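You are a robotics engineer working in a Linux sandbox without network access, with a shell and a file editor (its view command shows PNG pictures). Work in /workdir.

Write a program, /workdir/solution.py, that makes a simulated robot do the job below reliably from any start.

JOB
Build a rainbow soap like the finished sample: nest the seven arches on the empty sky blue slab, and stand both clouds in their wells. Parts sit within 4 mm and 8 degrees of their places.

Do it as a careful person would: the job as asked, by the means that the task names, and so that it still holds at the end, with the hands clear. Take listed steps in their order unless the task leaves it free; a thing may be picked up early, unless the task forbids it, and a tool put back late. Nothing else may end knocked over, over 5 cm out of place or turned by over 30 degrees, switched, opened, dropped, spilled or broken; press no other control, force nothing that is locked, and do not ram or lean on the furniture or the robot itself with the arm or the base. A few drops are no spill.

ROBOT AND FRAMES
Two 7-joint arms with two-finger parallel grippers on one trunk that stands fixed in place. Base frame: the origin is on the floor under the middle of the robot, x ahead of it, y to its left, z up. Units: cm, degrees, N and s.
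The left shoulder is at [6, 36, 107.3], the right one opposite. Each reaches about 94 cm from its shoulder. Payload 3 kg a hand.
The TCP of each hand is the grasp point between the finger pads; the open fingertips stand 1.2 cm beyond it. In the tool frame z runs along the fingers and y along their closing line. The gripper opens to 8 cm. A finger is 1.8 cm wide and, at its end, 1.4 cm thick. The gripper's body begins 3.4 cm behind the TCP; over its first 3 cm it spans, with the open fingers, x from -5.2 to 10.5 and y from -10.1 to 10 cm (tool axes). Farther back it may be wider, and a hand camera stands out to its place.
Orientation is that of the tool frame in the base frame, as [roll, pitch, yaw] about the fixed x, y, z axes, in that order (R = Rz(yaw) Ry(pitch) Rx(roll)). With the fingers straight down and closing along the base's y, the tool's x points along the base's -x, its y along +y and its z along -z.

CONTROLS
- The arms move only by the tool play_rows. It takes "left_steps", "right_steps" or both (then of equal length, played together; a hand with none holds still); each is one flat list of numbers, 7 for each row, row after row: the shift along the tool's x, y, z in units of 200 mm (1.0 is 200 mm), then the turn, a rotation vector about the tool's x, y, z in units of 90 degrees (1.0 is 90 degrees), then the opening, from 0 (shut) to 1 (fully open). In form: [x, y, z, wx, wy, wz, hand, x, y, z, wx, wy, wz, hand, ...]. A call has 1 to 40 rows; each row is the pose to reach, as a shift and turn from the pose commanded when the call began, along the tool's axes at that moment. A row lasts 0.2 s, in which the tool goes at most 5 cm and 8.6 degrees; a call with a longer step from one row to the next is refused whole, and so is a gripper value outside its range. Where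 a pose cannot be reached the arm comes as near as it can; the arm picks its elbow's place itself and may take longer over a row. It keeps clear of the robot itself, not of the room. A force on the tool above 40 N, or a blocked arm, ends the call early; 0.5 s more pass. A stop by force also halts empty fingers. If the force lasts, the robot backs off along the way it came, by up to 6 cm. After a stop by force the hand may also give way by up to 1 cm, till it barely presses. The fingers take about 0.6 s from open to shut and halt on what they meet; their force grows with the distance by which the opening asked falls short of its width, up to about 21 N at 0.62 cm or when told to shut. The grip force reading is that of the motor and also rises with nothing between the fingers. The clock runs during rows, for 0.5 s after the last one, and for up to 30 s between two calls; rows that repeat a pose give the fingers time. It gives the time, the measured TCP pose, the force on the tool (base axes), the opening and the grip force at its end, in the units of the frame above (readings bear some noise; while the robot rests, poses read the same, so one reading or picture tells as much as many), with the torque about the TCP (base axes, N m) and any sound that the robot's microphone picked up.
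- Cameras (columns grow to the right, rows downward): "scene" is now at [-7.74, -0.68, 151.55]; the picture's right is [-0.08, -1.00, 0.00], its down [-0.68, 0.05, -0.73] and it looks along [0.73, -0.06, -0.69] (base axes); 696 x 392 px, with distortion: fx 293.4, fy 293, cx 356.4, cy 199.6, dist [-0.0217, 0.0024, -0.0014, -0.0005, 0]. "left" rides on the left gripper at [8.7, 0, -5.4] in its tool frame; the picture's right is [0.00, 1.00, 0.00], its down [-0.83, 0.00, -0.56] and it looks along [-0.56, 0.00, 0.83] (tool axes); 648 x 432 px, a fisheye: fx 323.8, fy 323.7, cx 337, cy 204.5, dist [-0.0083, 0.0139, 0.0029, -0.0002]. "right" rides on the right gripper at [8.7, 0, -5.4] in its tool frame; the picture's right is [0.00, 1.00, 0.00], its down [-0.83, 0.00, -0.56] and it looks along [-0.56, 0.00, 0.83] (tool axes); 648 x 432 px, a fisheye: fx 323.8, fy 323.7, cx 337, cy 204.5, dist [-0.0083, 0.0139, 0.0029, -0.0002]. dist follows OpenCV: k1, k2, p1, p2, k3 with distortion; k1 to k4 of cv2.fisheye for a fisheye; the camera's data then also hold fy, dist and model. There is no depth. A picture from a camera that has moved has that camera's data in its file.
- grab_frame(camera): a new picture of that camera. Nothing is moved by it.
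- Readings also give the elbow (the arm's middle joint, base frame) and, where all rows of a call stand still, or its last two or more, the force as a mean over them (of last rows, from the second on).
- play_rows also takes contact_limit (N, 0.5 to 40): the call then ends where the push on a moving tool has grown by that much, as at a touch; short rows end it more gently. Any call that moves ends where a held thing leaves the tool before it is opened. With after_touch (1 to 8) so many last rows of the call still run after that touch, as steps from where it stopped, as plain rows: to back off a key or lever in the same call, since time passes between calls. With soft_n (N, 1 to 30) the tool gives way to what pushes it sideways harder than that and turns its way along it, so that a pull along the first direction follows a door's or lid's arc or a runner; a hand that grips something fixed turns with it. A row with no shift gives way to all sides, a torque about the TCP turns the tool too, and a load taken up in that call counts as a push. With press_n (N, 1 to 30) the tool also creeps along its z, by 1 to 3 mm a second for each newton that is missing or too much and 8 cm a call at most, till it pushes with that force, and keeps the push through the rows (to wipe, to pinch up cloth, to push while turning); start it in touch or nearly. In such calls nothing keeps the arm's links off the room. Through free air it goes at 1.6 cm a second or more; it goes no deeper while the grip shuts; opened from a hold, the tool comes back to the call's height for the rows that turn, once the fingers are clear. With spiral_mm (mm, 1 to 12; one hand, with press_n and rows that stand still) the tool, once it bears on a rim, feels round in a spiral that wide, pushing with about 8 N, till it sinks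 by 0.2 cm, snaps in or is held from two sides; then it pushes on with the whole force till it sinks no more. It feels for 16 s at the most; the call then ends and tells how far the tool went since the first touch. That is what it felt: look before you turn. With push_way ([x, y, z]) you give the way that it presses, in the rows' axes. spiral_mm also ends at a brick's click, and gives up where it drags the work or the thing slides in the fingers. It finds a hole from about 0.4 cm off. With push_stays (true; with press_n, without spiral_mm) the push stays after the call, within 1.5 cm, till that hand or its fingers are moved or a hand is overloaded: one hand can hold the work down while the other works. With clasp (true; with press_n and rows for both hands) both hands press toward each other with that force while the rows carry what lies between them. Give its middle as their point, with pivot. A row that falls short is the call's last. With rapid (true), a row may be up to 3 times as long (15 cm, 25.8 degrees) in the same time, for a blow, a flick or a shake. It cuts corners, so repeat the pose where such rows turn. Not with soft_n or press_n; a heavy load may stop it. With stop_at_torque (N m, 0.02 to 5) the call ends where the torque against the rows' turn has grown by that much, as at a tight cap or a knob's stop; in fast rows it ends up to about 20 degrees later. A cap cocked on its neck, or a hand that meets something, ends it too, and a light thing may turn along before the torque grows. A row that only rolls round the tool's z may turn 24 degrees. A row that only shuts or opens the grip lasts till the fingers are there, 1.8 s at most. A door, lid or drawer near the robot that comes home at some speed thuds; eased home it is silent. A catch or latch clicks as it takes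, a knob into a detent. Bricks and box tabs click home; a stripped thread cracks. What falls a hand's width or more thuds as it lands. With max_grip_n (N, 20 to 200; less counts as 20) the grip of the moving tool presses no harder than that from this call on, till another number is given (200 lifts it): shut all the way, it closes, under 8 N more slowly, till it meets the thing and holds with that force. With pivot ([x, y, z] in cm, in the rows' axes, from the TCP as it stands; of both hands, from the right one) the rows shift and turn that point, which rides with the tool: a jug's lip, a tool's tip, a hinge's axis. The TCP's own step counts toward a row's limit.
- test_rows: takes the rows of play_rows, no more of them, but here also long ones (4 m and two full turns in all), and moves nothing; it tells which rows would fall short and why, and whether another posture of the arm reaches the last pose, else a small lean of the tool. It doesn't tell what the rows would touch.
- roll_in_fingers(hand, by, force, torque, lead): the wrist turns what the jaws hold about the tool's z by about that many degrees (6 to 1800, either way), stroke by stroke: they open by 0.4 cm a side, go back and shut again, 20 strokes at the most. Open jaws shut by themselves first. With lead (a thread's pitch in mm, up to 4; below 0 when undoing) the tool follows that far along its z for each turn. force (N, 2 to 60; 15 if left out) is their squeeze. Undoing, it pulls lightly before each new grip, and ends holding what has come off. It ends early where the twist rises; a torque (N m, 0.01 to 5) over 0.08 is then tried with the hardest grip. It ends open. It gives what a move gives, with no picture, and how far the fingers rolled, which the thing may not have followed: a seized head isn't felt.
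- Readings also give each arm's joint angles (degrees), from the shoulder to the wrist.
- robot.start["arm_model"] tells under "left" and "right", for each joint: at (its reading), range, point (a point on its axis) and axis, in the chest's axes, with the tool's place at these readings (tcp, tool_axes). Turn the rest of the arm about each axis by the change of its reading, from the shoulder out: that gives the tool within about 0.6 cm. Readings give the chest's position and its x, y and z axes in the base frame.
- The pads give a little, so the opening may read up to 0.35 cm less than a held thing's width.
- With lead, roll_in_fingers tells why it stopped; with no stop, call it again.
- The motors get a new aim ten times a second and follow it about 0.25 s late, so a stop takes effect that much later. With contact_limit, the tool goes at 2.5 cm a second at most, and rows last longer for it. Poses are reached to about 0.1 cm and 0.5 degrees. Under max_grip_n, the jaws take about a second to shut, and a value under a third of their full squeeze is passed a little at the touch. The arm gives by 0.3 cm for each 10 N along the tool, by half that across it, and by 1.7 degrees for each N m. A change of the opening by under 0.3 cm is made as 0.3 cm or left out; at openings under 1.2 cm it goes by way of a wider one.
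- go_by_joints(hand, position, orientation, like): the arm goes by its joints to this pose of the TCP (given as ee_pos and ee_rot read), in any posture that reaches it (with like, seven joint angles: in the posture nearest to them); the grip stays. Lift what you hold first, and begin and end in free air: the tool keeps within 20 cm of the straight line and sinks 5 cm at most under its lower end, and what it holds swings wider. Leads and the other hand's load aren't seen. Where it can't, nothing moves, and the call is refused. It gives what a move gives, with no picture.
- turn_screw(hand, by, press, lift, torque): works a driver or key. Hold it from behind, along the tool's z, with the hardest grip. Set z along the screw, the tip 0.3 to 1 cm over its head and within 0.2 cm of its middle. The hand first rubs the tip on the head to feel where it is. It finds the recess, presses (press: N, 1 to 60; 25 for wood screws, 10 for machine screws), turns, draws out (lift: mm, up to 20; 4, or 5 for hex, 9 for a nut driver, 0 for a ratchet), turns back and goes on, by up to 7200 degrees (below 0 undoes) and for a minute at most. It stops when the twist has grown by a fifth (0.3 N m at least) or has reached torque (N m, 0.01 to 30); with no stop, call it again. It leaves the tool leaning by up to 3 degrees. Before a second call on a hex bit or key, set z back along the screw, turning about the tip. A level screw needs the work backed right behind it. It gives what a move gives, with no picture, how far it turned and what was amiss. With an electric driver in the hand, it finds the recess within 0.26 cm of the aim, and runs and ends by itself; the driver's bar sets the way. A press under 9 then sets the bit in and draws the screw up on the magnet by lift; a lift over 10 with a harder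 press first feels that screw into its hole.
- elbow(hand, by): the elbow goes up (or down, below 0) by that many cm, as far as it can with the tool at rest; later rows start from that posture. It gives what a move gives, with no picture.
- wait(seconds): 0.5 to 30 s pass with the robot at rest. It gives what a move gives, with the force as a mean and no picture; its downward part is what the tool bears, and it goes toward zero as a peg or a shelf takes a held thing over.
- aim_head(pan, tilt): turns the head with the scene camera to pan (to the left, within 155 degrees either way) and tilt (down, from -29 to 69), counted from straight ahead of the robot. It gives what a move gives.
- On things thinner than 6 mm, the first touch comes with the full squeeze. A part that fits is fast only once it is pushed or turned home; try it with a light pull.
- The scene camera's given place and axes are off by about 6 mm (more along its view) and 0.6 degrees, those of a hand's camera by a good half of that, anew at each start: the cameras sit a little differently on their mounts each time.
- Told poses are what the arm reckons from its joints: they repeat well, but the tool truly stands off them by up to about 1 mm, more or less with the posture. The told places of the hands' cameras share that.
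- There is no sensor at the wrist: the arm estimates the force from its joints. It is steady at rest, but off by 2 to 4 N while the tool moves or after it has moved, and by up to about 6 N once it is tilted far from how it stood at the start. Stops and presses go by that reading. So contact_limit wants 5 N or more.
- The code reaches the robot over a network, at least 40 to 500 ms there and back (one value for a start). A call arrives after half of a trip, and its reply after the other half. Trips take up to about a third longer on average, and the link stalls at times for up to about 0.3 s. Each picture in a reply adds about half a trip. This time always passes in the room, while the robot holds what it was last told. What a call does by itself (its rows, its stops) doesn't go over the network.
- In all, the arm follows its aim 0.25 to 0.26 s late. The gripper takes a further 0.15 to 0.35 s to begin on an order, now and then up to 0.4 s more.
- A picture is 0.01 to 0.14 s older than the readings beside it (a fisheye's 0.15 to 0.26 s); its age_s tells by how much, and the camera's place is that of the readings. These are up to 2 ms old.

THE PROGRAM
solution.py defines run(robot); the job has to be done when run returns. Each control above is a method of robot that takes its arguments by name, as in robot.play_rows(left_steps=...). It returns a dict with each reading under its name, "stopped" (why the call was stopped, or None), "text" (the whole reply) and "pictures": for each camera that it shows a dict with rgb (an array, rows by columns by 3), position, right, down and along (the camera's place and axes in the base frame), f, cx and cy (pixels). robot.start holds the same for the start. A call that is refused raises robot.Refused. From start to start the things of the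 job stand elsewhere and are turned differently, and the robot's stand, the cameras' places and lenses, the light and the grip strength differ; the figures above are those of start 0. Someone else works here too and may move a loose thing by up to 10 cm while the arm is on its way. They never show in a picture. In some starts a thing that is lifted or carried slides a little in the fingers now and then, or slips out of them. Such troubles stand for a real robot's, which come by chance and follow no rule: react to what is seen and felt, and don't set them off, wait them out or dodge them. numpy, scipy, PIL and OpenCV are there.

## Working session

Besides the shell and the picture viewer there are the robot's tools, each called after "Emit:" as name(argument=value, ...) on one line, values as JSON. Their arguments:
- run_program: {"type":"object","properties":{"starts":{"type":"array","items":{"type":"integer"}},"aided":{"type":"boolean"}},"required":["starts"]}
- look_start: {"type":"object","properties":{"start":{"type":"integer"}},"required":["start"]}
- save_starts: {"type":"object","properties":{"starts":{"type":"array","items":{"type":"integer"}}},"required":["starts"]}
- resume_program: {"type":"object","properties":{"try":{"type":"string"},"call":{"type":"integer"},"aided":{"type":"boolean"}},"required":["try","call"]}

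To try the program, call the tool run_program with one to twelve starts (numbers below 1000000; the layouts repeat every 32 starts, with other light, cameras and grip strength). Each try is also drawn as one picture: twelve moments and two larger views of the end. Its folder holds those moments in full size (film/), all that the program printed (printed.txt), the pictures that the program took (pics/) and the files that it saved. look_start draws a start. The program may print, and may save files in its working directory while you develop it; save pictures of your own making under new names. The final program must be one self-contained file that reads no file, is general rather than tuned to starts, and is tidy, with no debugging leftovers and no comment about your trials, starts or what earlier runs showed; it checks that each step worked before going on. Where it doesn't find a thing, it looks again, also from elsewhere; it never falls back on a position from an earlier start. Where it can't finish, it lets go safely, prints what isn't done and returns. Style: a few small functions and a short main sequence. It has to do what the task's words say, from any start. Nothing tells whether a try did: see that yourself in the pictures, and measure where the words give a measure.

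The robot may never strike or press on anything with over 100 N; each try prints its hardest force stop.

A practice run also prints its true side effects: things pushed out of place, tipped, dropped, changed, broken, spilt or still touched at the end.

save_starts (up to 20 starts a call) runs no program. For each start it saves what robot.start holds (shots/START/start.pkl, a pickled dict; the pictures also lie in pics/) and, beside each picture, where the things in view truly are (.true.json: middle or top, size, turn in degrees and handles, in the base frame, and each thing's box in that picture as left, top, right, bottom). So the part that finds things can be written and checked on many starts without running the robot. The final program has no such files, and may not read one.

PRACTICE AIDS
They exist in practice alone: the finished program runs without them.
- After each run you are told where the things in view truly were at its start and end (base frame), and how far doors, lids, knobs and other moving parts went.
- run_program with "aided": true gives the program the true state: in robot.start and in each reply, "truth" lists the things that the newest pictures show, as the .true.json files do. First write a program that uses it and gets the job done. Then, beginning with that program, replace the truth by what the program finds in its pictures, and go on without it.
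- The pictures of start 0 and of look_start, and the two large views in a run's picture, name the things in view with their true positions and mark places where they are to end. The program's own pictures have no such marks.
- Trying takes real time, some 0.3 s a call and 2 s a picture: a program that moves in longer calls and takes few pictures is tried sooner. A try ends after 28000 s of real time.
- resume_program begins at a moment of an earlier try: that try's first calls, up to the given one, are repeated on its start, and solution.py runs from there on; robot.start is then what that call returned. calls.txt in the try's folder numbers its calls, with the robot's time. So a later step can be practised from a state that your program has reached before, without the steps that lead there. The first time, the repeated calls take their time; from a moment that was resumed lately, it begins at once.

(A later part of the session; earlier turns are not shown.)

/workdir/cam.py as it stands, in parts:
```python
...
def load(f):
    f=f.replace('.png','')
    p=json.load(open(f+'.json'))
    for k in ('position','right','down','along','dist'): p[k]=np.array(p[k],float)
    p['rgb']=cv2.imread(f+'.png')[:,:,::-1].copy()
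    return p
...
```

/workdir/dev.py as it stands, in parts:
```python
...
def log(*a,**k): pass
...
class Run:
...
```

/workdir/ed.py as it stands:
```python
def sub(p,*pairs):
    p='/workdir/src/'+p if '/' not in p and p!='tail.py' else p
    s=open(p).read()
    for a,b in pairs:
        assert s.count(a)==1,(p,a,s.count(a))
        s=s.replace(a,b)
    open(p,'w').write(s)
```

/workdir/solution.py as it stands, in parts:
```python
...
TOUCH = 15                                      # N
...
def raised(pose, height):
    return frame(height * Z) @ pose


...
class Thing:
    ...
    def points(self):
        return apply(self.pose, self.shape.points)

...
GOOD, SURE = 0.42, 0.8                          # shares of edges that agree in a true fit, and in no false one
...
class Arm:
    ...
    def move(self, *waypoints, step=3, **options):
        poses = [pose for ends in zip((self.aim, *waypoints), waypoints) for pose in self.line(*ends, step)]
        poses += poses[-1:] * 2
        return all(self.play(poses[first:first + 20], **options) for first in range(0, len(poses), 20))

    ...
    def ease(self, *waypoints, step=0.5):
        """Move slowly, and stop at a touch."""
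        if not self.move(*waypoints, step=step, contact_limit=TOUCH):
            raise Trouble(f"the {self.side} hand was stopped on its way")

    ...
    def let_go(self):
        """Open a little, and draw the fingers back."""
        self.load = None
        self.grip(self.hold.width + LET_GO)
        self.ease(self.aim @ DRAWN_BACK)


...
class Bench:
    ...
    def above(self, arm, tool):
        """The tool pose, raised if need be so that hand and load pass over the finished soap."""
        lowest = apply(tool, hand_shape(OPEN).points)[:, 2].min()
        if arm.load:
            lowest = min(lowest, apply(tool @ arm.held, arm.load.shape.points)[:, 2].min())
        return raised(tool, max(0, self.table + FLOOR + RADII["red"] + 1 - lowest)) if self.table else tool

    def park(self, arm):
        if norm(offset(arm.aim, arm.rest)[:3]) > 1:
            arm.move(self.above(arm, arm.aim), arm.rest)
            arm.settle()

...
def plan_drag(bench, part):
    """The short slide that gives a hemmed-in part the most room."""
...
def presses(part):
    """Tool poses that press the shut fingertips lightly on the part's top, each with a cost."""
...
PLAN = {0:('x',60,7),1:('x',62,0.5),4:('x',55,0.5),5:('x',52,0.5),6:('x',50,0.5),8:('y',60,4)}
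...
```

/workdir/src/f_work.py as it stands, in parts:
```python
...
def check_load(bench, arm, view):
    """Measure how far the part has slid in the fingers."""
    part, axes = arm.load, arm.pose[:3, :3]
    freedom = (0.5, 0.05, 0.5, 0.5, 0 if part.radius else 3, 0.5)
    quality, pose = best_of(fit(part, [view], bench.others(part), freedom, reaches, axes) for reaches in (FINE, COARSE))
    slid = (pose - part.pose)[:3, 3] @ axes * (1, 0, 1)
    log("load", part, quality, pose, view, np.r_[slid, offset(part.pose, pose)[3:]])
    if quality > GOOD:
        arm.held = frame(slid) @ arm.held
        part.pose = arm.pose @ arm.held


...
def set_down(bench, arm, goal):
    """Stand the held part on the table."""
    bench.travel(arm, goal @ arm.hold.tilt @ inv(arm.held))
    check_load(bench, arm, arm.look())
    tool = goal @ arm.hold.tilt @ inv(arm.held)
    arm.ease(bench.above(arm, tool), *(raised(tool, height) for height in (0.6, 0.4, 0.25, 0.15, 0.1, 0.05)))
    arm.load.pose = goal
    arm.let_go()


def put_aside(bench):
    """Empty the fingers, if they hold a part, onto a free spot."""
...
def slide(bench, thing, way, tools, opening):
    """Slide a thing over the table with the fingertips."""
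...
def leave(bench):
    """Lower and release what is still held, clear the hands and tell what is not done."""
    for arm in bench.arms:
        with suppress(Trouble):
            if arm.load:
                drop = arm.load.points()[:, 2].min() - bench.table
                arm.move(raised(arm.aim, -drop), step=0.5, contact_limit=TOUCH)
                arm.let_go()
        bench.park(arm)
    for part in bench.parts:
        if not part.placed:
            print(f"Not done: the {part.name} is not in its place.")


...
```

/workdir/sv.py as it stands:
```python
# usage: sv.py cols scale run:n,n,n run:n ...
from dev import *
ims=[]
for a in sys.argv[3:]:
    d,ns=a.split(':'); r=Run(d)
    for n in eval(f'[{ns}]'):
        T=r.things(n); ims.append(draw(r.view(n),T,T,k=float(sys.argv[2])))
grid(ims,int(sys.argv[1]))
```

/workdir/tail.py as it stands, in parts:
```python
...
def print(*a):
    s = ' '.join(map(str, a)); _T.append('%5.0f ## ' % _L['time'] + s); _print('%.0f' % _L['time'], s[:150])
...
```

Emit:
run_program(starts=[11,12], aided=true)

```text
start 11: the program ran to its end; ended at 1272 s after 556 calls; force stops 0; side effects: none; picture: runs/032_start11/film.png
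truly, at the start (base frame, cm): sky blue soap slab middle [75.3, -2.1, 77.1], turned -88.0 degrees; purple soap arch middle [76.3, -13.3, 76.7], turned -9.0 degrees; blue soap arch middle [65.1, 13.9, 77.0], turned -104.0 degrees; teal soap arch middle [66.0, -18.8, 77.4], turned -88.0 degrees; green soap arch middle [57.7, 4.3, 77.7], turned -83.0 degrees; yellow soap arch middle [57.9, -10.7, 78.0], turned 169.0 degrees; orange soap arch middle [62.5, -3.7, 78.4], turned -11.0 degrees; red soap arch middle [59.3, 25.2, 78.7], turned -68.0 degrees; soap cloud middle [63.2, 5.6, 77.3], turned -109.0 degrees; soap cloud middle [58.9, 15.8, 77.3], turned 95.0 degrees; sample sign middle [68.0, 21.5, 77.1], turned -90.0 degrees; soap base cube middle [83.9, -11.0, 77.8], turned 5.0 degrees; finished rainbow soap middle [75.0, 15.4, 79.4], turned -88.0 degrees; soap base cube middle [85.0, -6.1, 77.8], turned -28.0 degrees; soap base cube middle [87.9, -10.3, 77.8], turned 33.0 degrees; soap cube tub middle [89.5, -8.0, 78.2], turned 3.0 degrees
truly, at the end (base frame, cm): sky blue soap slab middle [74.1, -2.1, 77.1], turned -88.0 degrees; purple soap arch middle [75.3, -2.1, 78.1], turned 92.0 degrees; blue soap arch middle [75.3, -2.1, 78.4], turned -88.0 degrees; teal soap arch middle [75.3, -2.1, 78.8], turned -88.0 degrees; green soap arch middle [75.4, -2.1, 79.1], turned -88.0 degrees; yellow soap arch middle [75.4, -2.1, 79.4], turned -88.0 degrees; orange soap arch middle [75.4, -2.0, 79.8], turned 92.0 degrees; red soap arch middle [75.4, -2.0, 80.1], turned -88.0 degrees; soap cloud middle [71.9, 1.5, 78.7], turned -87.0 degrees; soap cloud middle [72.1, -5.8, 78.7], turned 92.0 degrees; sample sign middle [68.0, 21.5, 77.1], turned -90.0 degrees
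113 Trouble: TUMBLE purple arch x at [75.00 -16.00 76.03].
168 Trouble: the purple arch is not where it was.
250 Trouble: the purple arch is not where it was.
376 Trouble: TUMBLE blue arch x at [75.00 -16.00 76.03].
480 Trouble: the teal arch is not where it was.
634 Trouble: TUMBLE yellow arch x at [65.00 -16.00 76.03].
761 Trouble: TUMBLE orange arch x at [65.00 -14.00 76.03].
886    TEXT left hand out of reach, approached as far as the arm can: row 8 (row 8: joint 6 at its end (1 is at the shoulder); short by 0.6 cm and 0.0 deg
891    TEXT left hand out of reach, approached as far as the arm can: row 2 (row 2: joint 6 at its end (1 is at the shoulder); short by 0.7 cm and 0.0 deg
891 Trouble: TUMBLE red arch x at [73.00 52.00 76.03].
1085 Trouble: TUMBLE cloud y at [65.00 -14.00 76.03].
1272 cpu 165 elbow 111.7 [21, -34, -24, 145, -14, 66, 6, -1, -31, -5, 145, -3, 65, -4]

start 12: the program ran to its end; ended at 1112 s after 467 calls; force stops 0; side effects: none; picture: runs/032_start12/film.png
truly, at the start (base frame, cm): sky blue soap slab middle [73.2, -7.4, 77.1], turned -83.0 degrees; purple soap arch middle [74.4, -20.4, 76.7], turned -102.0 degrees; blue soap arch middle [62.9, 1.1, 77.0], turned -152.0 degrees; teal soap arch middle [70.1, -29.0, 77.4], turned -103.0 degrees; green soap arch middle [56.3, -2.8, 77.7], turned 94.0 degrees; yellow soap arch middle [58.3, -26.6, 78.0], turned -97.0 degrees; orange soap arch middle [58.4, -15.3, 78.4], turned -50.0 degrees; red soap arch middle [60.0, 11.2, 78.7], turned -51.0 degrees; soap cloud middle [64.9, -6.5, 77.3], turned -89.0 degrees; soap cloud middle [67.1, -19.6, 77.3], turned -13.0 degrees; sample sign middle [68.0, 11.5, 77.1], turned -90.0 degrees; finished rainbow soap middle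 [74.2, 9.5, 79.4], turned -90.0 degrees; pouring jug middle [92.5, 27.0, 83.2], turned -155.0 degrees; spoon middle [90.5, 13.0, 76.9], turned 12.0 degrees; soap base cube middle [83.9, -21.0, 77.8], turned 5.0 degrees; soap base cube middle [85.0, -16.1, 77.8], turned -28.0 degrees
truly, at the end (base frame, cm): sky blue soap slab middle [72.2, -7.6, 77.1], turned -82.0 degrees; purple soap arch middle [73.4, -7.4, 78.1], turned -82.0 degrees; blue soap arch middle [73.4, -7.5, 78.4], turned -81.0 degrees; teal soap arch middle [73.4, -7.5, 78.8], turned -82.0 degrees; green soap arch middle [73.4, -7.4, 79.1], turned 98.0 degrees; yellow soap arch middle [73.4, -7.4, 79.4], turned -82.0 degrees; orange soap arch middle [73.4, -7.4, 79.8], turned -82.0 degrees; red soap arch middle [61.9, -2.3, 77.7], turned 42.0 degrees; soap cloud middle [64.9, -6.5, 77.3], turned -89.0 degrees; soap cloud middle [67.1, -19.2, 77.4], turned -15.0 degrees
l changed by as much as  [-0.10 0.90 -2.20]
816 Trouble: the left hand was stopped on its way.
838    STOP stopped in row 20 (left hand): the force on the tool changed by as much as  [-1.00 -1.00 -1.90]
838 Trouble: the left hand was stopped on its way.
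860    STOP stopped in row 20 (left hand): the force on the tool changed by as much as  [-1.20 -0.10 -0.40]
860 Trouble: the left hand was stopped on its way.
882    STOP stopped in row 20 (left hand): the force on the tool changed by as much as  [0.00 -1.40 0.40]
882 Trouble: the left hand was stopped on its way.
903    STOP stopped in row 20 (left hand): the force on the tool changed by as much as  [-0.60 0.20 -1.40]
903 Trouble: the left hand was stopped on its way.
925    STOP stopped in row 20 (left hand): the force on the tool changed by as much as  [-2.00 -1.60 -2.40]
925 Trouble: the left hand was stopped on its way.
947    STOP stopped in row 20 (left hand): the force on the tool changed by as much as  [-0.70 -2.40 -3.00]
947 Trouble: the left hand was stopped on its way.
969    STOP stopped in row 20 (left hand): the force on the tool changed by as much as  [-0.20 -0.90 -1.70]
969 Trouble: the left hand was stopped on its way.
991    STOP stopped in row 20 (left hand): the force on the tool changed by as much as  [1.80 -1.30 -2.50]
991 Trouble: the left hand was stopped on its way.
1013    STOP stopped in row 20 (left hand): the force on the tool changed by as much as  [-0.10 0.70 -0.40]
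1013 Trouble: the left hand was stopped on its way.
1034    STOP stopped in row 20 (left hand): the force on the tool changed by as much as  [-0.60 0.60 -1.60]
1034 Trouble: the left hand was stopped on its way.
1056    STOP stopped in row 20 (left hand): the force on the tool changed by as much as  [-0.90 1.50 0.10]
1056 Trouble: the left hand was stopped on its way.
1078    STOP stopped in row 20 (left hand): the force on the tool changed by as much as  [-0.40 -0.60 -0.90]
1078 Trouble: the left hand was stopped on its way.
1100    STOP stopped in row 20 (left hand): the force on the tool changed by as much as  [-1.50 -2.20 -1.50]
1100 Trouble: the left hand was stopped on its way.
1101    STOP stopped in row 3 (left hand): the force on the tool changed by as much as w [-0.40 -0.80 -2.40]
1112 Not done: the red arch is not in its place.
1112 Not done: the cloud is not in its place.
1112 Not done: the cloud is not in its place.
1112 cpu 124 elbow 113.11 [26, -34, -28, 144, -17, 69, 9, -7, -30, 1, 146, 0, 65, -6]
```

```bash
cd /workdir; grep -v "settle\|share" runs/032_start11/log.txt | cut -c1-165 | awk '$1>110' | grep "seek\|##\|shift\|tilt [1-9][0-9]"; echo; grep -v "settle\|share" runs/032_start12/log.txt | cut -c1-165 | awk '$1>60 && $1<830' | grep "seek\|##\|shift\|tilt [1-9][0-9]"
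```

```text
  113 ## Trouble: TUMBLE purple arch x at [75.00 -16.00 76.03].
  155 seek purple arch q0.81 [76.01 -15.63 76.03] 104.8 err [0.01 -0.03 0.03] -0.2 tilt 0 (np.float64(0.76),) v19
  168 ## Trouble: the purple arch is not where it was.
  209 seek purple arch q0.83 [70.64 -20.22 76.02] 102.2 err [0.13 -0.02 0.01] -0.8 tilt 0 (np.float64(0.9),) v30
  209 shift purple arch q0.00 [57.00 -18.00 76.03] 90.0 err [-13.60 2.20 0.03] -13.0 tilt 0 (1.97, 'right', 40)
  250 ## Trouble: the purple arch is not where it was.
  289 seek purple arch q0.83 [57.91 -18.01 76.03] 90.6 err [0.01 -0.01 0.03] 0.6 tilt 0 (np.float64(0.97),) v43
  376 ## Trouble: TUMBLE blue arch x at [75.00 -16.00 76.03].
  423 seek blue arch q0.79 [76.57 -17.15 75.94] 107.3 err [0.10 -0.00 -0.04] -0.7 tilt 0 (np.float64(0.79),) v59
  480 ## Trouble: the teal arch is not where it was.
  520 seek teal arch q0.70 [63.87 -19.39 76.03] 92.1 err [-0.03 0.01 -0.01] 0.1 tilt 0 (np.float64(0.92),) v77
  634 ## Trouble: TUMBLE yellow arch x at [65.00 -16.00 76.03].
  678 seek yellow arch q0.66 [67.74 -15.01 76.03] 106.4 err [0.04 -0.01 0.05] 0.4 tilt 0 (np.float64(0.89),) v101
  761 ## Trouble: TUMBLE orange arch x at [65.00 -14.00 76.03].
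  809 seek orange arch q0.81 [68.81 -12.65 76.03] 110.5 err [0.01 -0.05 -0.02] 0.5 tilt 0 (np.float64(0.9),) v120
  886 ##    TEXT left hand out of reach, approached as far as the arm can: row 8 (row 8: joint 6 at its end (1 is at the shoulder); short by 0.6 cm and 0.0 degrees)
  891 ##    TEXT left hand out of reach, approached as far as the arm can: row 2 (row 2: joint 6 at its end (1 is at the shoulder); short by 0.7 cm and 0.0 degrees)
  891 ## Trouble: TUMBLE red arch x at [73.00 52.00 76.03].
  934 seek red arch q0.73 [77.34 53.05 76.01] 104.0 err [0.04 0.07 -0.01] 0.0 tilt 0 (np.float64(0.72),) v139
 1085 ## Trouble: TUMBLE cloud y at [65.00 -14.00 76.03].
 1138 seek cloud q0.95 [64.65 -14.23 76.73] -70.3 err [0.10 -0.07 0.03] 0.7 tilt 90 (np.float64(0.99),) v163
 1154 shift cloud q0.00 [57.00 -0.00 76.03] 90.0 err [-15.00 -1.60 -1.34] -2.0 tilt 0 (2.88, 'left', 42)
 1171 locate cloud q1.00 [64.60 -14.21 76.73] 109.5 err [0.05 -0.05 0.03] 0.5 tilt 90 v168
 1176 locate cloud q1.00 [64.61 -14.20 76.73] 109.6 err [0.06 -0.05 0.03] 0.6 tilt 90 v169
 1180 taken cloud q0.00 [64.64 -14.28 76.73] 109.8 err [0.09 -0.13 0.03] 0.8 tilt 90 ('left', 3.93)
 1190 load cloud q0.55 [57.02 0.03 83.95] -90.3 err [-0.07 0.01 0.03] -0.3 tilt 12 [0.07 0.00 -0.06 -1.38 0.88 0.03] v170
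 1272 ## cpu 165 elbow 111.7 [21, -34, -24, 145, -14, 66, 6, -1, -31, -5, 145, -3, 65, -4]

   98 ## Trouble: TUMBLE purple arch x at [75.00 -20.00 75.99].
  140 seek purple arch q0.88 [74.62 -18.20 75.99] 118.4 err [0.02 -0.00 -0.01] 0.4 tilt 0 (np.float64(0.9),) v17
  207 ## Trouble: TUMBLE blue arch x at [75.00 -20.00 75.99].
  254 seek blue arch q0.88 [75.68 -19.42 75.99] 133.1 err [-0.02 -0.02 0.02] 0.1 tilt 0 (np.float64(0.89),) v33
  396 ## Trouble: TUMBLE yellow arch x at [61.00 -0.00 75.99].
  438 seek yellow arch q0.59 [64.16 2.17 75.99] 112.3 err [0.06 -0.03 0.01] -0.7 tilt 0 (np.float64(0.77),) v62
  533 ## Trouble: TUMBLE orange arch x at [63.00 -26.00 75.99].
  580 seek orange arch q0.73 [67.05 -25.24 75.94] 100.4 err [-0.04 -0.04 -0.11] 0.4 tilt 0 (np.float64(0.93),) v81
  665 ## Trouble: TUMBLE red arch x at [63.00 -26.00 75.99].
  709 seek red arch q0.64 [66.82 -25.44 77.69] -81.1 err [-0.02 -0.05 -0.01] -0.1 tilt 90 (np.float64(0.44),) v100
  731 seek red arch q0.39 [66.85 -25.40 77.69] -158.0 err [1.65 2.88 -0.01] -77.0 tilt 90 (np.float64(0.44),) v103
  754 shift red arch q0.00 [61.00 -10.00 75.99] 135.0 err [-3.20 15.80 0.97] 36.0 tilt 90 (2.55, 'left', 82)
  772 locate red arch q0.74 [66.84 -25.47 77.69] 98.9 err [-0.01 -0.08 -0.01] -0.1 tilt 90 v108
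  776 locate red arch q0.80 [66.85 -25.46 77.69] 99.0 err [-0.00 -0.08 -0.01] 0.0 tilt 90 v109
  781 taken red arch q0.00 [66.86 -25.45 77.70] 99.2 err [0.02 -0.08 -0.00] 0.2 tilt 90 ('left', 0.7)
  787 load red arch q0.47 [60.47 -10.49 86.08] 135.4 err [0.37 -0.68 0.20] 4.4 tilt 18 [-1.50 -0.00 -1.31 -0.00 0.06 0.51] v110
  795 ## Trouble: the left hand was stopped on its way.
  811 load red arch q0.46 [61.13 -2.00 85.58] -134.9 err [0.95 0.21 0.50] 3.1 tilt 15 [-0.37 0.00 -0.32 0.00 -0.40 -0.03] v113
  816 ##    STOP stopped in row 20 (left hand): the force on the tool changed by as much as  [-0.10 0.90 -2.20]
  816 ## Trouble: the left hand was stopped on its way.
```

```bash
cd /workdir; grep -v "settle" runs/032_start11/log.txt | cut -c1-165 | awk '$1>208 && $1<252 || $1>470 && $1<482'; python3 sv.py 2 1 032_start12:109,110 032_start11:35,69
```

```text
  209 seek purple arch q0.83 [70.64 -20.22 76.02] 102.2 err [0.13 -0.02 0.01] -0.8 tilt 0 (np.float64(0.9),) v30
  209 routes purple arch q0.00 []
  209 shift purple arch q0.00 [57.00 -18.00 76.03] 90.0 err [-13.60 2.20 0.03] -13.0 tilt 0 (1.97, 'right', 40)
  221 locate purple arch q0.74 [70.69 -20.20 76.02] -77.3 err [0.18 0.00 0.01] -0.3 tilt 0 v32
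  226 locate purple arch q0.54 [70.79 -20.18 76.02] -76.8 err [0.28 0.03 0.01] 0.2 tilt 0 v33
  230 taken purple arch q0.00 [70.78 -20.15 76.02] -76.7 err [0.27 0.05 0.01] 0.3 tilt 0 ('right', 2.65)
  233 load purple arch q0.51 [55.93 -18.09 84.32] -89.3 err [-0.77 -0.10 0.52] 0.7 tilt 7 [1.05 -0.00 -0.52 0.00 -0.00 0.50] v34
  239 force [-2.70 -1.50 7.90]
  240 force [-2.60 -1.70 11.10]
  244 routes purple arch q4.00 [(1.88, 'right', 0), (2.42, 'right', 8)]
  250 locate purple arch q0.32 [57.36 -18.04 76.03] 90.0 err [-0.54 -0.04 0.03] 0.0 tilt 0 v35
  250 ## Trouble: the purple arch is not where it was.
  471 seated blue arch q0.00 [76.25 -2.10 77.45] 91.9 [0.05 -0.02 -0.04 -0.10 0.14 0.17]
  475 locate slab q0.98 [75.07 -2.10 76.03] -88.4 err [0.07 -0.00 0.03] -0.4 tilt 0 v68
  475 verify blue arch q0.92 [76.27 -2.05 77.33] -88.6 err [0.07 0.05 -0.04] 0.4 tilt 0 [-0.02 0.01 -0.09 -0.00 -0.00 -0.18] v68
  475 routes teal arch q8.00 [(1.19, 'right', 0), (1.32, 'right', 8)]
  480 locate teal arch q0.16 [66.09 -19.34 76.03] 92.2 err [2.19 0.06 -0.01] 0.2 tilt 0 v69
  480 ## Trouble: the teal arch is not where it was.
```

View /workdir/v/a.png

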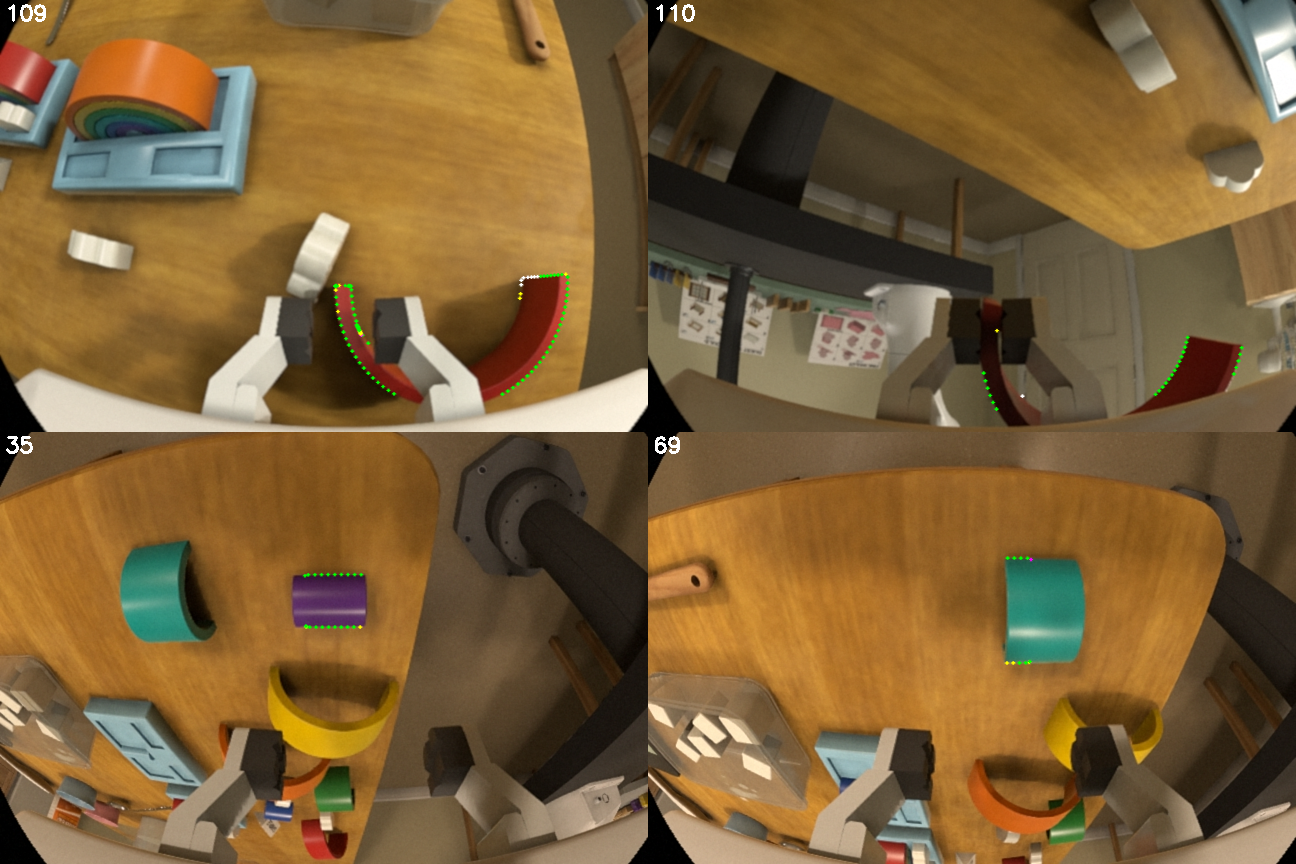

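```bash
cd /workdir; cat > t.py <<'EOF'
from dev import *
r=Run('032_start11'); last=None
for n,d in enumerate(r.d['views'][:72]):
    t=[t['centre'] for t in d['truth'] if 'teal' in t['name']]
    if t!=last: print(n,t, d['tool'][:3,3]); last=t
EOF
python3 t.py; grep -H " load " runs/0{1,2,3}*/log.txt 2>/dev/null | python3 -c "
import sys,re,numpy as np
rows=[]
for l in sys.stdin:
    m=re.findall(r'\[([^\]]*)\]',l)
    if len(m)<3: continue
    e=np.array(m[1].split(),float); s=np.array(m[2].split(),float)
    if len(s)<6: continue
    rows.append(1)
    if np.linalg.norm(s[:3])>0.33 or np.linalg.norm(e)>0.35: print(re.sub(r'\[[^\]]*\] -?[0-9.]+ err','err',l.replace('/log.txt:','').replace('runs/',''),1).strip()[:150])
print(len(rows))"
```

```text
0 [[66.0, -18.8, 77.4]] [ 70.01 -18.   109.32]
52 [[63.9, -19.4, 77.4]] [ 70.03 -17.95 109.33]
011_start2   54 load purple arch q0.91 err [-0.05 -0.06 -0.37] 0.4 tilt 0 [-0.07 -0.02 -0.28 -0.25 13.41 0.20] v8
011_start2   57 load purple arch q0.97 err [-0.02 -0.11 -0.43] 0.3 tilt 0 [-0.07 -0.02 -0.29 -0.15 14.01 0.14] v9
011_start5  189 load yellow arch q0.92 err [0.05 0.05 -0.11] 0.2 tilt 0 [0.08 -0.02 -0.46 -0.15 -1.81 0.12] v32
011_start5  193 load yellow arch q0.90 err [0.01 -0.04 -0.12] -0.0 tilt 0 [0.08 -0.02 -0.45 0.03 -2.33 -0.13] v33
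013_start2  320 load orange arch q0.94 err [-0.20 0.84 0.17] -0.3 tilt 23 [-0.06 0.00 -0.03 0.69 0.00 -0.46] v54
013_start2  323 load orange arch q0.98 err [-0.22 0.90 0.02] -0.2 tilt 22 [-0.03 0.00 0.07 0.46 0.00 -0.42] v55
013_start2  341 load orange arch q1.00 err [-0.04 -0.67 0.03] -0.1 tilt 19 [-0.17 -0.00 -0.05 -0.31 0.00 0.05] v58
019_start1  283 load green arch q0.85 err [-0.04 0.06 0.14] 0.4 tilt 4 [0.11 0.00 0.32 -0.01 -0.00 -0.03] v40
019_start1  446 load cloud q0.30 err [-0.19 -0.14 0.23] -0.3 tilt 5 [0.27 -0.00 -0.20 -0.15 -0.36 0.12] v65
020_start9  427 load cloud q0.98 err [-0.19 -0.07 -0.03] 0.3 tilt 3 [-0.15 -0.00 0.33 -0.94 -0.04 0.06] v59
024_start18  418 load green arch q0.99 err [0.09 -0.02 -0.01] 0.5 tilt 0 [-1.07 -0.00 -1.38 -0.05 0.00 0.18] v64
025_start19  356 load orange arch q0.19 err [-0.99 0.77 -0.93] 3.4 tilt 21 [0.39 0.00 -0.78 0.00 -0.29 0.28] v58
027_start10 1196 load cloud q0.27 err [0.45 0.06 0.32] 0.2 tilt 90 [-0.40 0.00 0.40 1.23 -0.16 0.03] v210
027_start10 1250 load cloud q0.25 err [-0.23 0.08 0.49] -0.6 tilt 91 [-0.15 0.00 0.20 2.06 0.11 -0.10] v216
027_start10 1254 load cloud q0.30 err [0.42 -0.05 0.89] -0.1 tilt 90 [0.49 0.00 -0.21 4.49 0.03 -0.00] v217
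027_start10 1528 load cloud q0.37 err [-0.32 0.06 0.35] 0.5 tilt 0 [0.37 -0.00 -0.38 3.54 -0.25 0.03] v253
027_start11  221 load purple arch q0.55 err [0.06 -0.11 0.87] -0.1 tilt 171 [1.06 0.00 -0.73 0.04 0.00 -0.25] v32
027_start11  226 load purple arch q0.57 err [-0.00 -0.05 0.87] 0.1 tilt 171 [-0.05 0.00 0.03 0.03 0.00 -0.26] v33
030_start3  107 load purple arch q0.93 err [0.18 0.03 0.01] -0.2 tilt 1 [0.42 -0.00 0.01 -0.00 0.07 -0.29] v13
031_start4  570 load teal arch q0.86 err [0.06 -0.17 -0.16] -0.1 tilt 5 [-0.08 -0.00 0.59 0.00 -0.00 -0.00] v62
031_start4  782 load green arch q0.10 err [-0.00 -2.20 -0.01] -0.0 tilt 153 [-0.05 0.00 0.10 0.00 0.00 0.27] v90
031_start4 1320 load cloud q0.15 err [-0.04 0.64 0.20] 0.1 tilt 90 [-0.55 -0.00 0.25 3.50 0.08 0.17] v164
031_start4 1451 load cloud q0.75 err [-0.20 0.08 -0.96] -0.1 tilt 12 [-0.66 -0.00 0.81 -3.05 0.03 -0.10] v182
031_start5  968 load cloud q0.09 err [-0.03 1.06 0.37] -0.1 tilt 90 [-0.96 0.00 0.52 1.38 0.01 -0.13] v122
031_start5 1068 load cloud q0.83 err [0.08 0.04 -0.80] 0.1 tilt 12 [-0.48 0.00 0.57 -2.19 -0.04 0.14] v137
032_start11  233 load purple arch q0.51 err [-0.77 -0.10 0.52] 0.7 tilt 7 [1.05 -0.00 -0.52 0.00 -0.00 0.50] v34
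032_start12  787 load red arch q0.47 err [0.37 -0.68 0.20] 4.4 tilt 18 [-1.50 -0.00 -1.31 -0.00 0.06 0.51] v110
032_start12  811 load red arch q0.46 err [0.95 0.21 0.50] 3.1 tilt 15 [-0.37 0.00 -0.32 0.00 -0.40 -0.03] v113
032_start12  833 load red arch q0.40 err [1.10 0.11 0.65] 2.5 tilt 15 [-0.25 0.00 -0.12 0.00 -0.16 -0.46] v116
032_start12  854 load red arch q0.46 err [1.21 -0.04 0.98] 3.0 tilt 15 [-0.59 0.00 -0.26 -0.00 1.02 0.06] v119
032_start12  876 load red arch q0.48 err [1.27 -0.15 1.04] 3.0 tilt 14 [-0.08 0.00 -0.03 -0.00 0.99 0.22] v122
032_start12  898 load red arch q0.49 err [1.21 -0.09 0.98] 2.7 tilt 15 [0.06 0.00 0.01 -0.00 0.83 0.09] v125
032_start12  920 load red arch q0.49 err [1.25 -0.15 1.06] 2.9 tilt 14 [-0.07 0.00 -0.02 -0.00 0.81 0.22] v128
032_start12  942 load red arch q0.51 err [1.17 -0.00 0.94] 2.8 tilt 14 [0.16 0.00 0.03 0.00 0.62 -0.10] v131
032_start12  964 load red arch q0.50 err [1.25 -0.03 0.94] 2.7 tilt 14 [-0.02 0.00 -0.01 0.00 0.65 -0.08] v134
032_start12  986 load red arch q0.54 err [1.23 -0.09 0.97] 3.2 tilt 15 [-0.09 0.00 -0.03 -0.00 0.82 0.08] v137
032_start12 1007 load red arch q0.48 err [1.20 0.02 1.00] 2.7 tilt 14 [0.11 0.00 0.01 0.00 0.54 -0.24] v140
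032_start12 1029 load red arch q0.52 err [1.27 -0.07 1.00] 2.0 tilt 14 [-0.13 0.00 -0.03 0.00 0.97 0.09] v143
032_start12 1051 load red arch q0.50 err [1.31 -0.10 1.11] 2.9 tilt 15 [-0.07 0.00 -0.02 0.00 0.83 0.07] v146
032_start12 1073 load red arch q0.43 err [1.33 -0.15 1.10] 3.1 tilt 14 [0.01 0.00 0.01 -0.00 0.55 0.34] v149
032_start12 1095 load red arch q0.49 err [1.33 -0.11 1.04] 2.3 tilt 15 [0.01 0.00 0.00 -0.00 0.75 0.42] v152
734<string>:10: DeprecationWarning: 'count' is passed as positional argument
```

```bash
cd /workdir; grep -v "settle" runs/025_start19/log.txt | cut -c1-165 | awk '$1>335 && $1<470' | head -30; grep -H " load .*tilt \([5-9]\|[1-3][0-9]\) " runs/0{1,2,3}*/log.txt | grep -v "032_start12\|tilt 12" | sed 's/runs\///; s/\/log.txt://' | cut -c1-160
```

```text
  343 locate orange arch q0.98 [61.45 -11.56 77.70] -84.5 err [0.09 0.07 -0.00] 0.5 tilt 90 v56
  347 locate orange arch q0.85 [61.44 -11.53 77.70] -84.5 err [0.08 0.09 -0.00] 0.5 tilt 90 v57
  351 taken orange arch q0.00 [61.45 -11.54 77.69] -84.6 err [0.09 0.08 -0.01] 0.4 tilt 90 ('right', 0.7)
  356 load orange arch q0.19 [60.32 -4.04 84.67] -89.6 err [-0.99 0.77 -0.93] 3.4 tilt 21 [0.39 0.00 -0.78 0.00 -0.29 0.28] v58
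  365 routes orange arch q13.00 [(1.07, 'right', 0), (1.26, 'right', 8)]
  373 locate orange arch q0.16 [60.91 -4.82 76.00] 88.4 err [1.01 -0.02 -0.05] -0.6 tilt 0 v59
  373 ## Trouble: the orange arch is not where it was.
  381 search orange arch q0.95 [59.86 -4.71 76.00] 87.7 err [-0.04 0.09 -0.05] -1.3 tilt 0 [0.08, 0.54]
  397 verify yellow arch q0.88 [75.19 -7.66 77.38] -84.7 err [0.01 0.04 0.00] 0.3 tilt 0 [0.05 0.00 -0.01 -0.40 -0.00 0.44] v62
  397 routes orange arch q14.00 [(1.07, 'right', 0), (1.26, 'right', 8)]
  402 locate orange arch q0.96 [59.86 -4.80 76.00] 89.0 err [-0.04 0.00 -0.05] -0.0 tilt 0 v65
  404 locate orange arch q1.00 [59.83 -4.78 76.00] 89.0 err [-0.07 0.02 -0.05] -0.0 tilt 0 v66
  408 taken orange arch q0.00 [59.78 -4.78 76.00] 88.9 err [-0.12 0.02 -0.05] -0.1 tilt 0 ('right', 3.36)
  411 load orange arch q0.96 [75.15 -7.60 83.81] 95.2 err [-0.06 0.10 -0.04] 0.2 tilt 0 [-0.02 -0.00 -0.02 -0.06 -0.00 0.29] v67
  411 locate slab q0.95 [73.99 -7.70 76.00] -85.0 err [-0.01 0.10 -0.00] 0.0 tilt 0 v67
  415 load orange arch q0.95 [75.11 -7.58 79.61] 95.0 err [0.01 0.02 -0.04] 0.0 tilt 0 [-0.01 -0.00 0.01 0.05 0.00 0.14] v68
  415 locate slab q0.94 [73.96 -7.71 76.00] -84.9 err [-0.04 0.09 -0.00] 0.1 tilt 0 v68
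  421 seated orange arch q0.00 [74.91 -7.61 77.45] 95.2 [-0.04 0.10 -0.08 -0.12 0.10 -0.12]
  425 locate slab q0.98 [73.69 -7.73 76.00] -84.7 err [-0.01 0.07 -0.00] 0.3 tilt 0 v69
  425 verify orange arch q0.97 [74.93 -7.56 77.38] -84.9 err [-0.07 0.14 -0.07] 0.1 tilt 0 [-0.06 0.06 -0.01 -0.05 -0.00 -0.20] v69
  425 routes red arch q14.00 [(1.1, 'right', 0), (1.27, 'right', 8)]
  430 locate red arch q0.79 [60.65 11.60 76.00] 58.1 err [0.05 -0.00 -0.02] 0.1 tilt 0 v70
  432 locate red arch q0.81 [60.63 11.58 76.00] 58.0 err [0.03 -0.02 -0.02] -0.0 tilt 0 v71
  436 taken red arch q0.00 [60.59 11.61 76.00] 57.9 err [-0.00 0.00 -0.02] -0.1 tilt 0 ('right', 3.34)
  440 load red arch q0.85 [74.82 -7.61 83.72] 95.1 err [0.01 -0.01 -0.00] 0.1 tilt 0 [-0.01 -0.00 0.00 -0.19 -0.00 -0.03] v72
  440 locate slab q0.92 [73.72 -7.78 76.00] -84.8 err [0.02 0.02 -0.00] 0.2 tilt 0 v72
  443 load red arch q0.80 [74.85 -7.68 79.60] 95.3 err [-0.05 0.01 -0.02] 0.3 tilt 0 [0.01 0.00 0.02 0.13 0.00 0.16] v73
  443 locate slab q0.90 [73.72 -7.75 76.00] -84.6 err [0.02 0.05 -0.00] 0.4 tilt 0 v73
  452 seated red arch q0.00 [74.69 -7.79 77.42] 95.3 [0.02 0.11 -0.05 0.00 0.00 0.07]
  455 locate slab q0.94 [73.52 -7.85 76.00] -84.5 err [-0.08 0.05 -0.00] 0.5 tilt 0 v74
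013_start2  320 load orange arch q0.94 [78.82 -10.36 84.02] -77.3 err [-0.20 0.84 0.17] -0.3 tilt 23 [-0.06 0.00 -0.03 0.69 0.00 -0.46] v54
013_start2  323 load orange arch q0.98 [78.69 -10.30 79.77] -77.2 err [-0.22 0.90 0.02] -0.2 tilt 22 [-0.03 0.00 0.07 0.46 0.00 -0.42] v55
013_start2  341 load orange arch q1.00 [65.07 -3.87 83.68] 89.9 err [-0.04 -0.67 0.03] -0.1 tilt 19 [-0.17 -0.00 -0.05 -0.31 0.00 0.05] v58
013_start2  552 load cloud q0.98 [63.08 -2.01 83.93] -89.9 err [-0.07 0.08 0.06] 0.1 tilt 7 [-0.08 -0.00 -0.14 2.06 0.02 0.03] v93
019_start1  446 load cloud q0.30 [74.30 -7.05 83.91] -89.3 err [-0.19 -0.14 0.23] -0.3 tilt 5 [0.27 -0.00 -0.20 -0.15 -0.36 0.12] v65
019_start1  450 load cloud q0.86 [74.27 -7.01 79.54] -89.5 err [-0.02 -0.01 0.07] -0.5 tilt 5 [-0.02 0.00 0.02 3.97 0.02 -0.09] v66
023_start17  157 load purple arch q0.59 [70.36 -7.34 83.87] -93.4 err [0.05 -0.04 0.07] -1.4 tilt 9 [0.00 0.00 -0.06 0.55 0.00 -0.47] v24
023_start17  160 load purple arch q0.66 [70.38 -7.38 79.61] -93.5 err [-0.03 -0.07 0.01] -1.5 tilt 9 [-0.03 0.00 0.02 0.65 0.00 -0.57] v25
024_start17  134 load purple arch q0.71 [53.03 -7.79 83.83] 90.5 err [0.03 0.11 -0.07] 1.5 tilt 6 [-0.17 -0.00 -0.03 -0.62 0.00 0.59] v21
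025_start19  356 load orange arch q0.19 [60.32 -4.04 84.67] -89.6 err [-0.99 0.77 -0.93] 3.4 tilt 21 [0.39 0.00 -0.78 0.00 -0.29 0.28] v58
031_start4  570 load teal arch q0.86 [67.06 -4.07 83.18] -45.1 err [0.06 -0.17 -0.16] -0.1 tilt 5 [-0.08 -0.00 0.59 0.00 -0.00 -0.00] v62
031_start5  628 load green arch q0.60 [65.00 30.03 84.06] -135.5 err [0.05 -0.14 0.01] -0.5 tilt 13 [-0.04 -0.00 -0.02 0.00 0.21 -0.34] v75
032_start11  233 load purple arch q0.51 [55.93 -18.09 84.32] -89.3 err [-0.77 -0.10 0.52] 0.7 tilt 7 [1.05 -0.00 -0.52 0.00 -0.00 0.50] v34
```

```bash
cd /workdir; cat > t.py <<'EOF'
from ed import sub
sub('f_work.py',
('''    """Measure how far the part has slid in the fingers."""''','''    """Measure how far the part has slid in the fingers. A long slide must show clearly."""'''),
('''    if quality > GOOD:
        arm.held''','''    if quality > np.interp(norm(slid), (0, 1), (GOOD, SURE)):
        arm.held'''),
('''    """Stand the held part on the table."""''','''    """Lower the held part to a goal on the table, or till it touches just short of that, and let go."""'''),
('''    arm.ease(bench.above(arm, tool), *(raised(tool, height) for height in (0.6, 0.4, 0.25, 0.15, 0.1, 0.05)))
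''','''    arm.ease(bench.above(arm, tool), raised(tool, 3))
    arm.move(*(raised(tool, height) for height in (0.6, 0.4, 0.25, 0.15, 0.1, 0.05)), step=0.5, contact_limit=TOUCH)
'''),
('''    """Lower and release what is still held, clear the hands and tell what is not done."""
    for arm in bench.arms:
        with suppress(Trouble):
            if arm.load:
                drop = arm.load.points()[:, 2].min() - bench.table
                arm.move(raised(arm.aim, -drop), step=0.5, contact_limit=TOUCH)
                arm.let_go()
        bench.park(arm)
''','''    """Put down what is still held, clear the hands and tell what is not done."""
    with suppress(Trouble):
        put_aside(bench)
    for arm in bench.arms:
        with suppress(Trouble):
            bench.park(arm)
'''))
EOF
python3 t.py
cat > exp_drag.py <<'EOF'


# ================= development only: drag parts first
_add = add
def add(bench, part):
    index = bench.parts.index(part)
    if index in PLAN:
        PLAN.remove(index)
        slide(bench, part, plan_drag(bench, part), presses(part), 0)
    return _add(bench, part)
EOF
(cat src/*.py tail.py; echo "PLAN = [0,1,3,6,7,8]"; cat exp_drag.py) > solution.py
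```

```text
(no output)
```

Emit:
run_program(starts=[14,15], aided=true)

```text
start 14: the program ran to its end; ended at 658 s after 305 calls; force stops 0; side effects: none; picture: runs/033_start14/film.png
truly, at the start (base frame, cm): sky blue soap slab middle [75.3, -11.0, 77.1], turned -87.0 degrees; purple soap arch middle [77.6, -23.8, 76.7], turned -180.0 degrees; blue soap arch middle [64.6, 1.9, 77.0], turned 21.0 degrees; teal soap arch middle [70.3, -26.8, 77.4], turned -172.0 degrees; green soap arch middle [58.1, -0.1, 77.7], turned -87.0 degrees; yellow soap arch middle [60.5, -26.9, 78.0], turned -64.0 degrees; orange soap arch middle [58.1, -11.4, 78.4], turned -91.0 degrees; red soap arch middle [57.1, 12.6, 78.7], turned 83.0 degrees; soap cloud middle [65.2, -5.9, 77.3], turned -126.0 degrees; soap cloud middle [63.0, -13.4, 77.3], turned -68.0 degrees; sample sign middle [65.8, 14.3, 77.1], turned -109.0 degrees; finished rainbow soap middle [74.9, 10.1, 79.4], turned -90.0 degrees; pouring jug middle [92.5, 27.0, 83.2], turned -155.0 degrees; soap base cube middle [83.9, -21.0, 77.8], turned 5.0 degrees; spoon middle [90.5, 13.0, 76.9], turned 12.0 degrees; soap base cube middle [85.0, -16.1, 77.8], turned -28.0 degrees
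truly, at the end (base frame, cm): sky blue soap slab middle [73.7, -11.1, 77.1], turned -88.0 degrees; purple soap arch middle [75.0, -11.1, 78.1], turned -88.0 degrees; blue soap arch middle [75.0, -11.1, 78.4], turned 92.0 degrees; teal soap arch middle [75.0, -11.0, 78.8], turned -88.0 degrees; green soap arch middle [75.0, -11.0, 79.1], turned -88.0 degrees; yellow soap arch middle [75.0, -11.0, 79.4], turned -88.0 degrees; orange soap arch middle [75.0, -11.0, 79.8], turned -88.0 degrees; red soap arch middle [75.0, -11.1, 80.1], turned 92.0 degrees; soap cloud middle [71.5, -7.5, 78.7], turned -88.0 degrees; soap cloud middle [71.7, -14.8, 78.7], turned -88.0 degrees
84 Trouble: the purple arch is not where it was.
180 Trouble: the blue arch is not where it was.
487 Trouble: the cloud is not where it was.
658 cpu 101 elbow 114.79 [21, -33, -24, 145, -14, 67, 6, -15, -31, 8, 145, 4, 65, -10]

start 15: the program ran to its end; ended at 805 s after 354 calls; force stops 0; side effects: none; picture: runs/033_start15/film.png
truly, at the start (base frame, cm): sky blue soap slab middle [70.2, 0.7, 77.1], turned -93.0 degrees; purple soap arch middle [71.1, -9.9, 76.7], turned 143.0 degrees; blue soap arch middle [55.9, 14.3, 77.0], turned -6.0 degrees; teal soap arch middle [70.6, -17.9, 77.4], turned 101.0 degrees; green soap arch middle [53.3, 7.0, 77.7], turned -107.0 degrees; yellow soap arch middle [60.5, -16.5, 78.0], turned -68.0 degrees; orange soap arch middle [54.0, -4.4, 78.4], turned -93.0 degrees; red soap arch middle [62.8, 30.3, 78.7], turned -3.0 degrees; soap cloud middle [59.3, 5.1, 77.3], turned 97.0 degrees; soap cloud middle [62.2, -0.7, 77.3], turned 74.0 degrees; finished rainbow soap middle [69.9, 18.1, 79.4], turned -94.0 degrees; sample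 sign middle [62.7, 13.7, 77.1], turned -86.0 degrees; soap base cube middle [78.9, -11.0, 77.8], turned 5.0 degrees; soap base cube middle [82.9, -10.3, 77.8], turned 33.0 degrees; soap base cube middle [80.0, -6.1, 77.8], turned -28.0 degrees; pouring jug middle [87.5, 37.0, 83.2], turned -155.0 degrees
truly, at the end (base frame, cm): sky blue soap slab middle [68.9, 0.6, 77.1], turned -92.0 degrees; purple soap arch middle [70.1, 0.6, 78.1], turned 88.0 degrees; blue soap arch middle [70.1, 0.6, 78.4], turned -92.0 degrees; teal soap arch middle [70.1, 0.6, 78.8], turned 88.0 degrees; green soap arch middle [70.1, 0.6, 79.1], turned -92.0 degrees; yellow soap arch middle [70.1, 0.6, 79.4], turned -92.0 degrees; orange soap arch middle [70.1, 0.6, 79.8], turned -92.0 degrees; red soap arch middle [70.1, 0.6, 80.1], turned -92.0 degrees; soap cloud middle [66.9, 4.4, 78.7], turned 88.0 degrees; soap cloud middle [66.6, -3.0, 78.7], turned 88.0 degrees
135 Trouble: the blue arch is not where it was.
396 Trouble: the red arch is not where it was.
530 Trouble: the cloud is not where it was.
651 Trouble: the cloud is not where it was.
805 cpu 153 elbow 117.6 [22, -34, -25, 145, -14, 67, 6, -9, -31, 3, 146, 2, 65, -7]
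```

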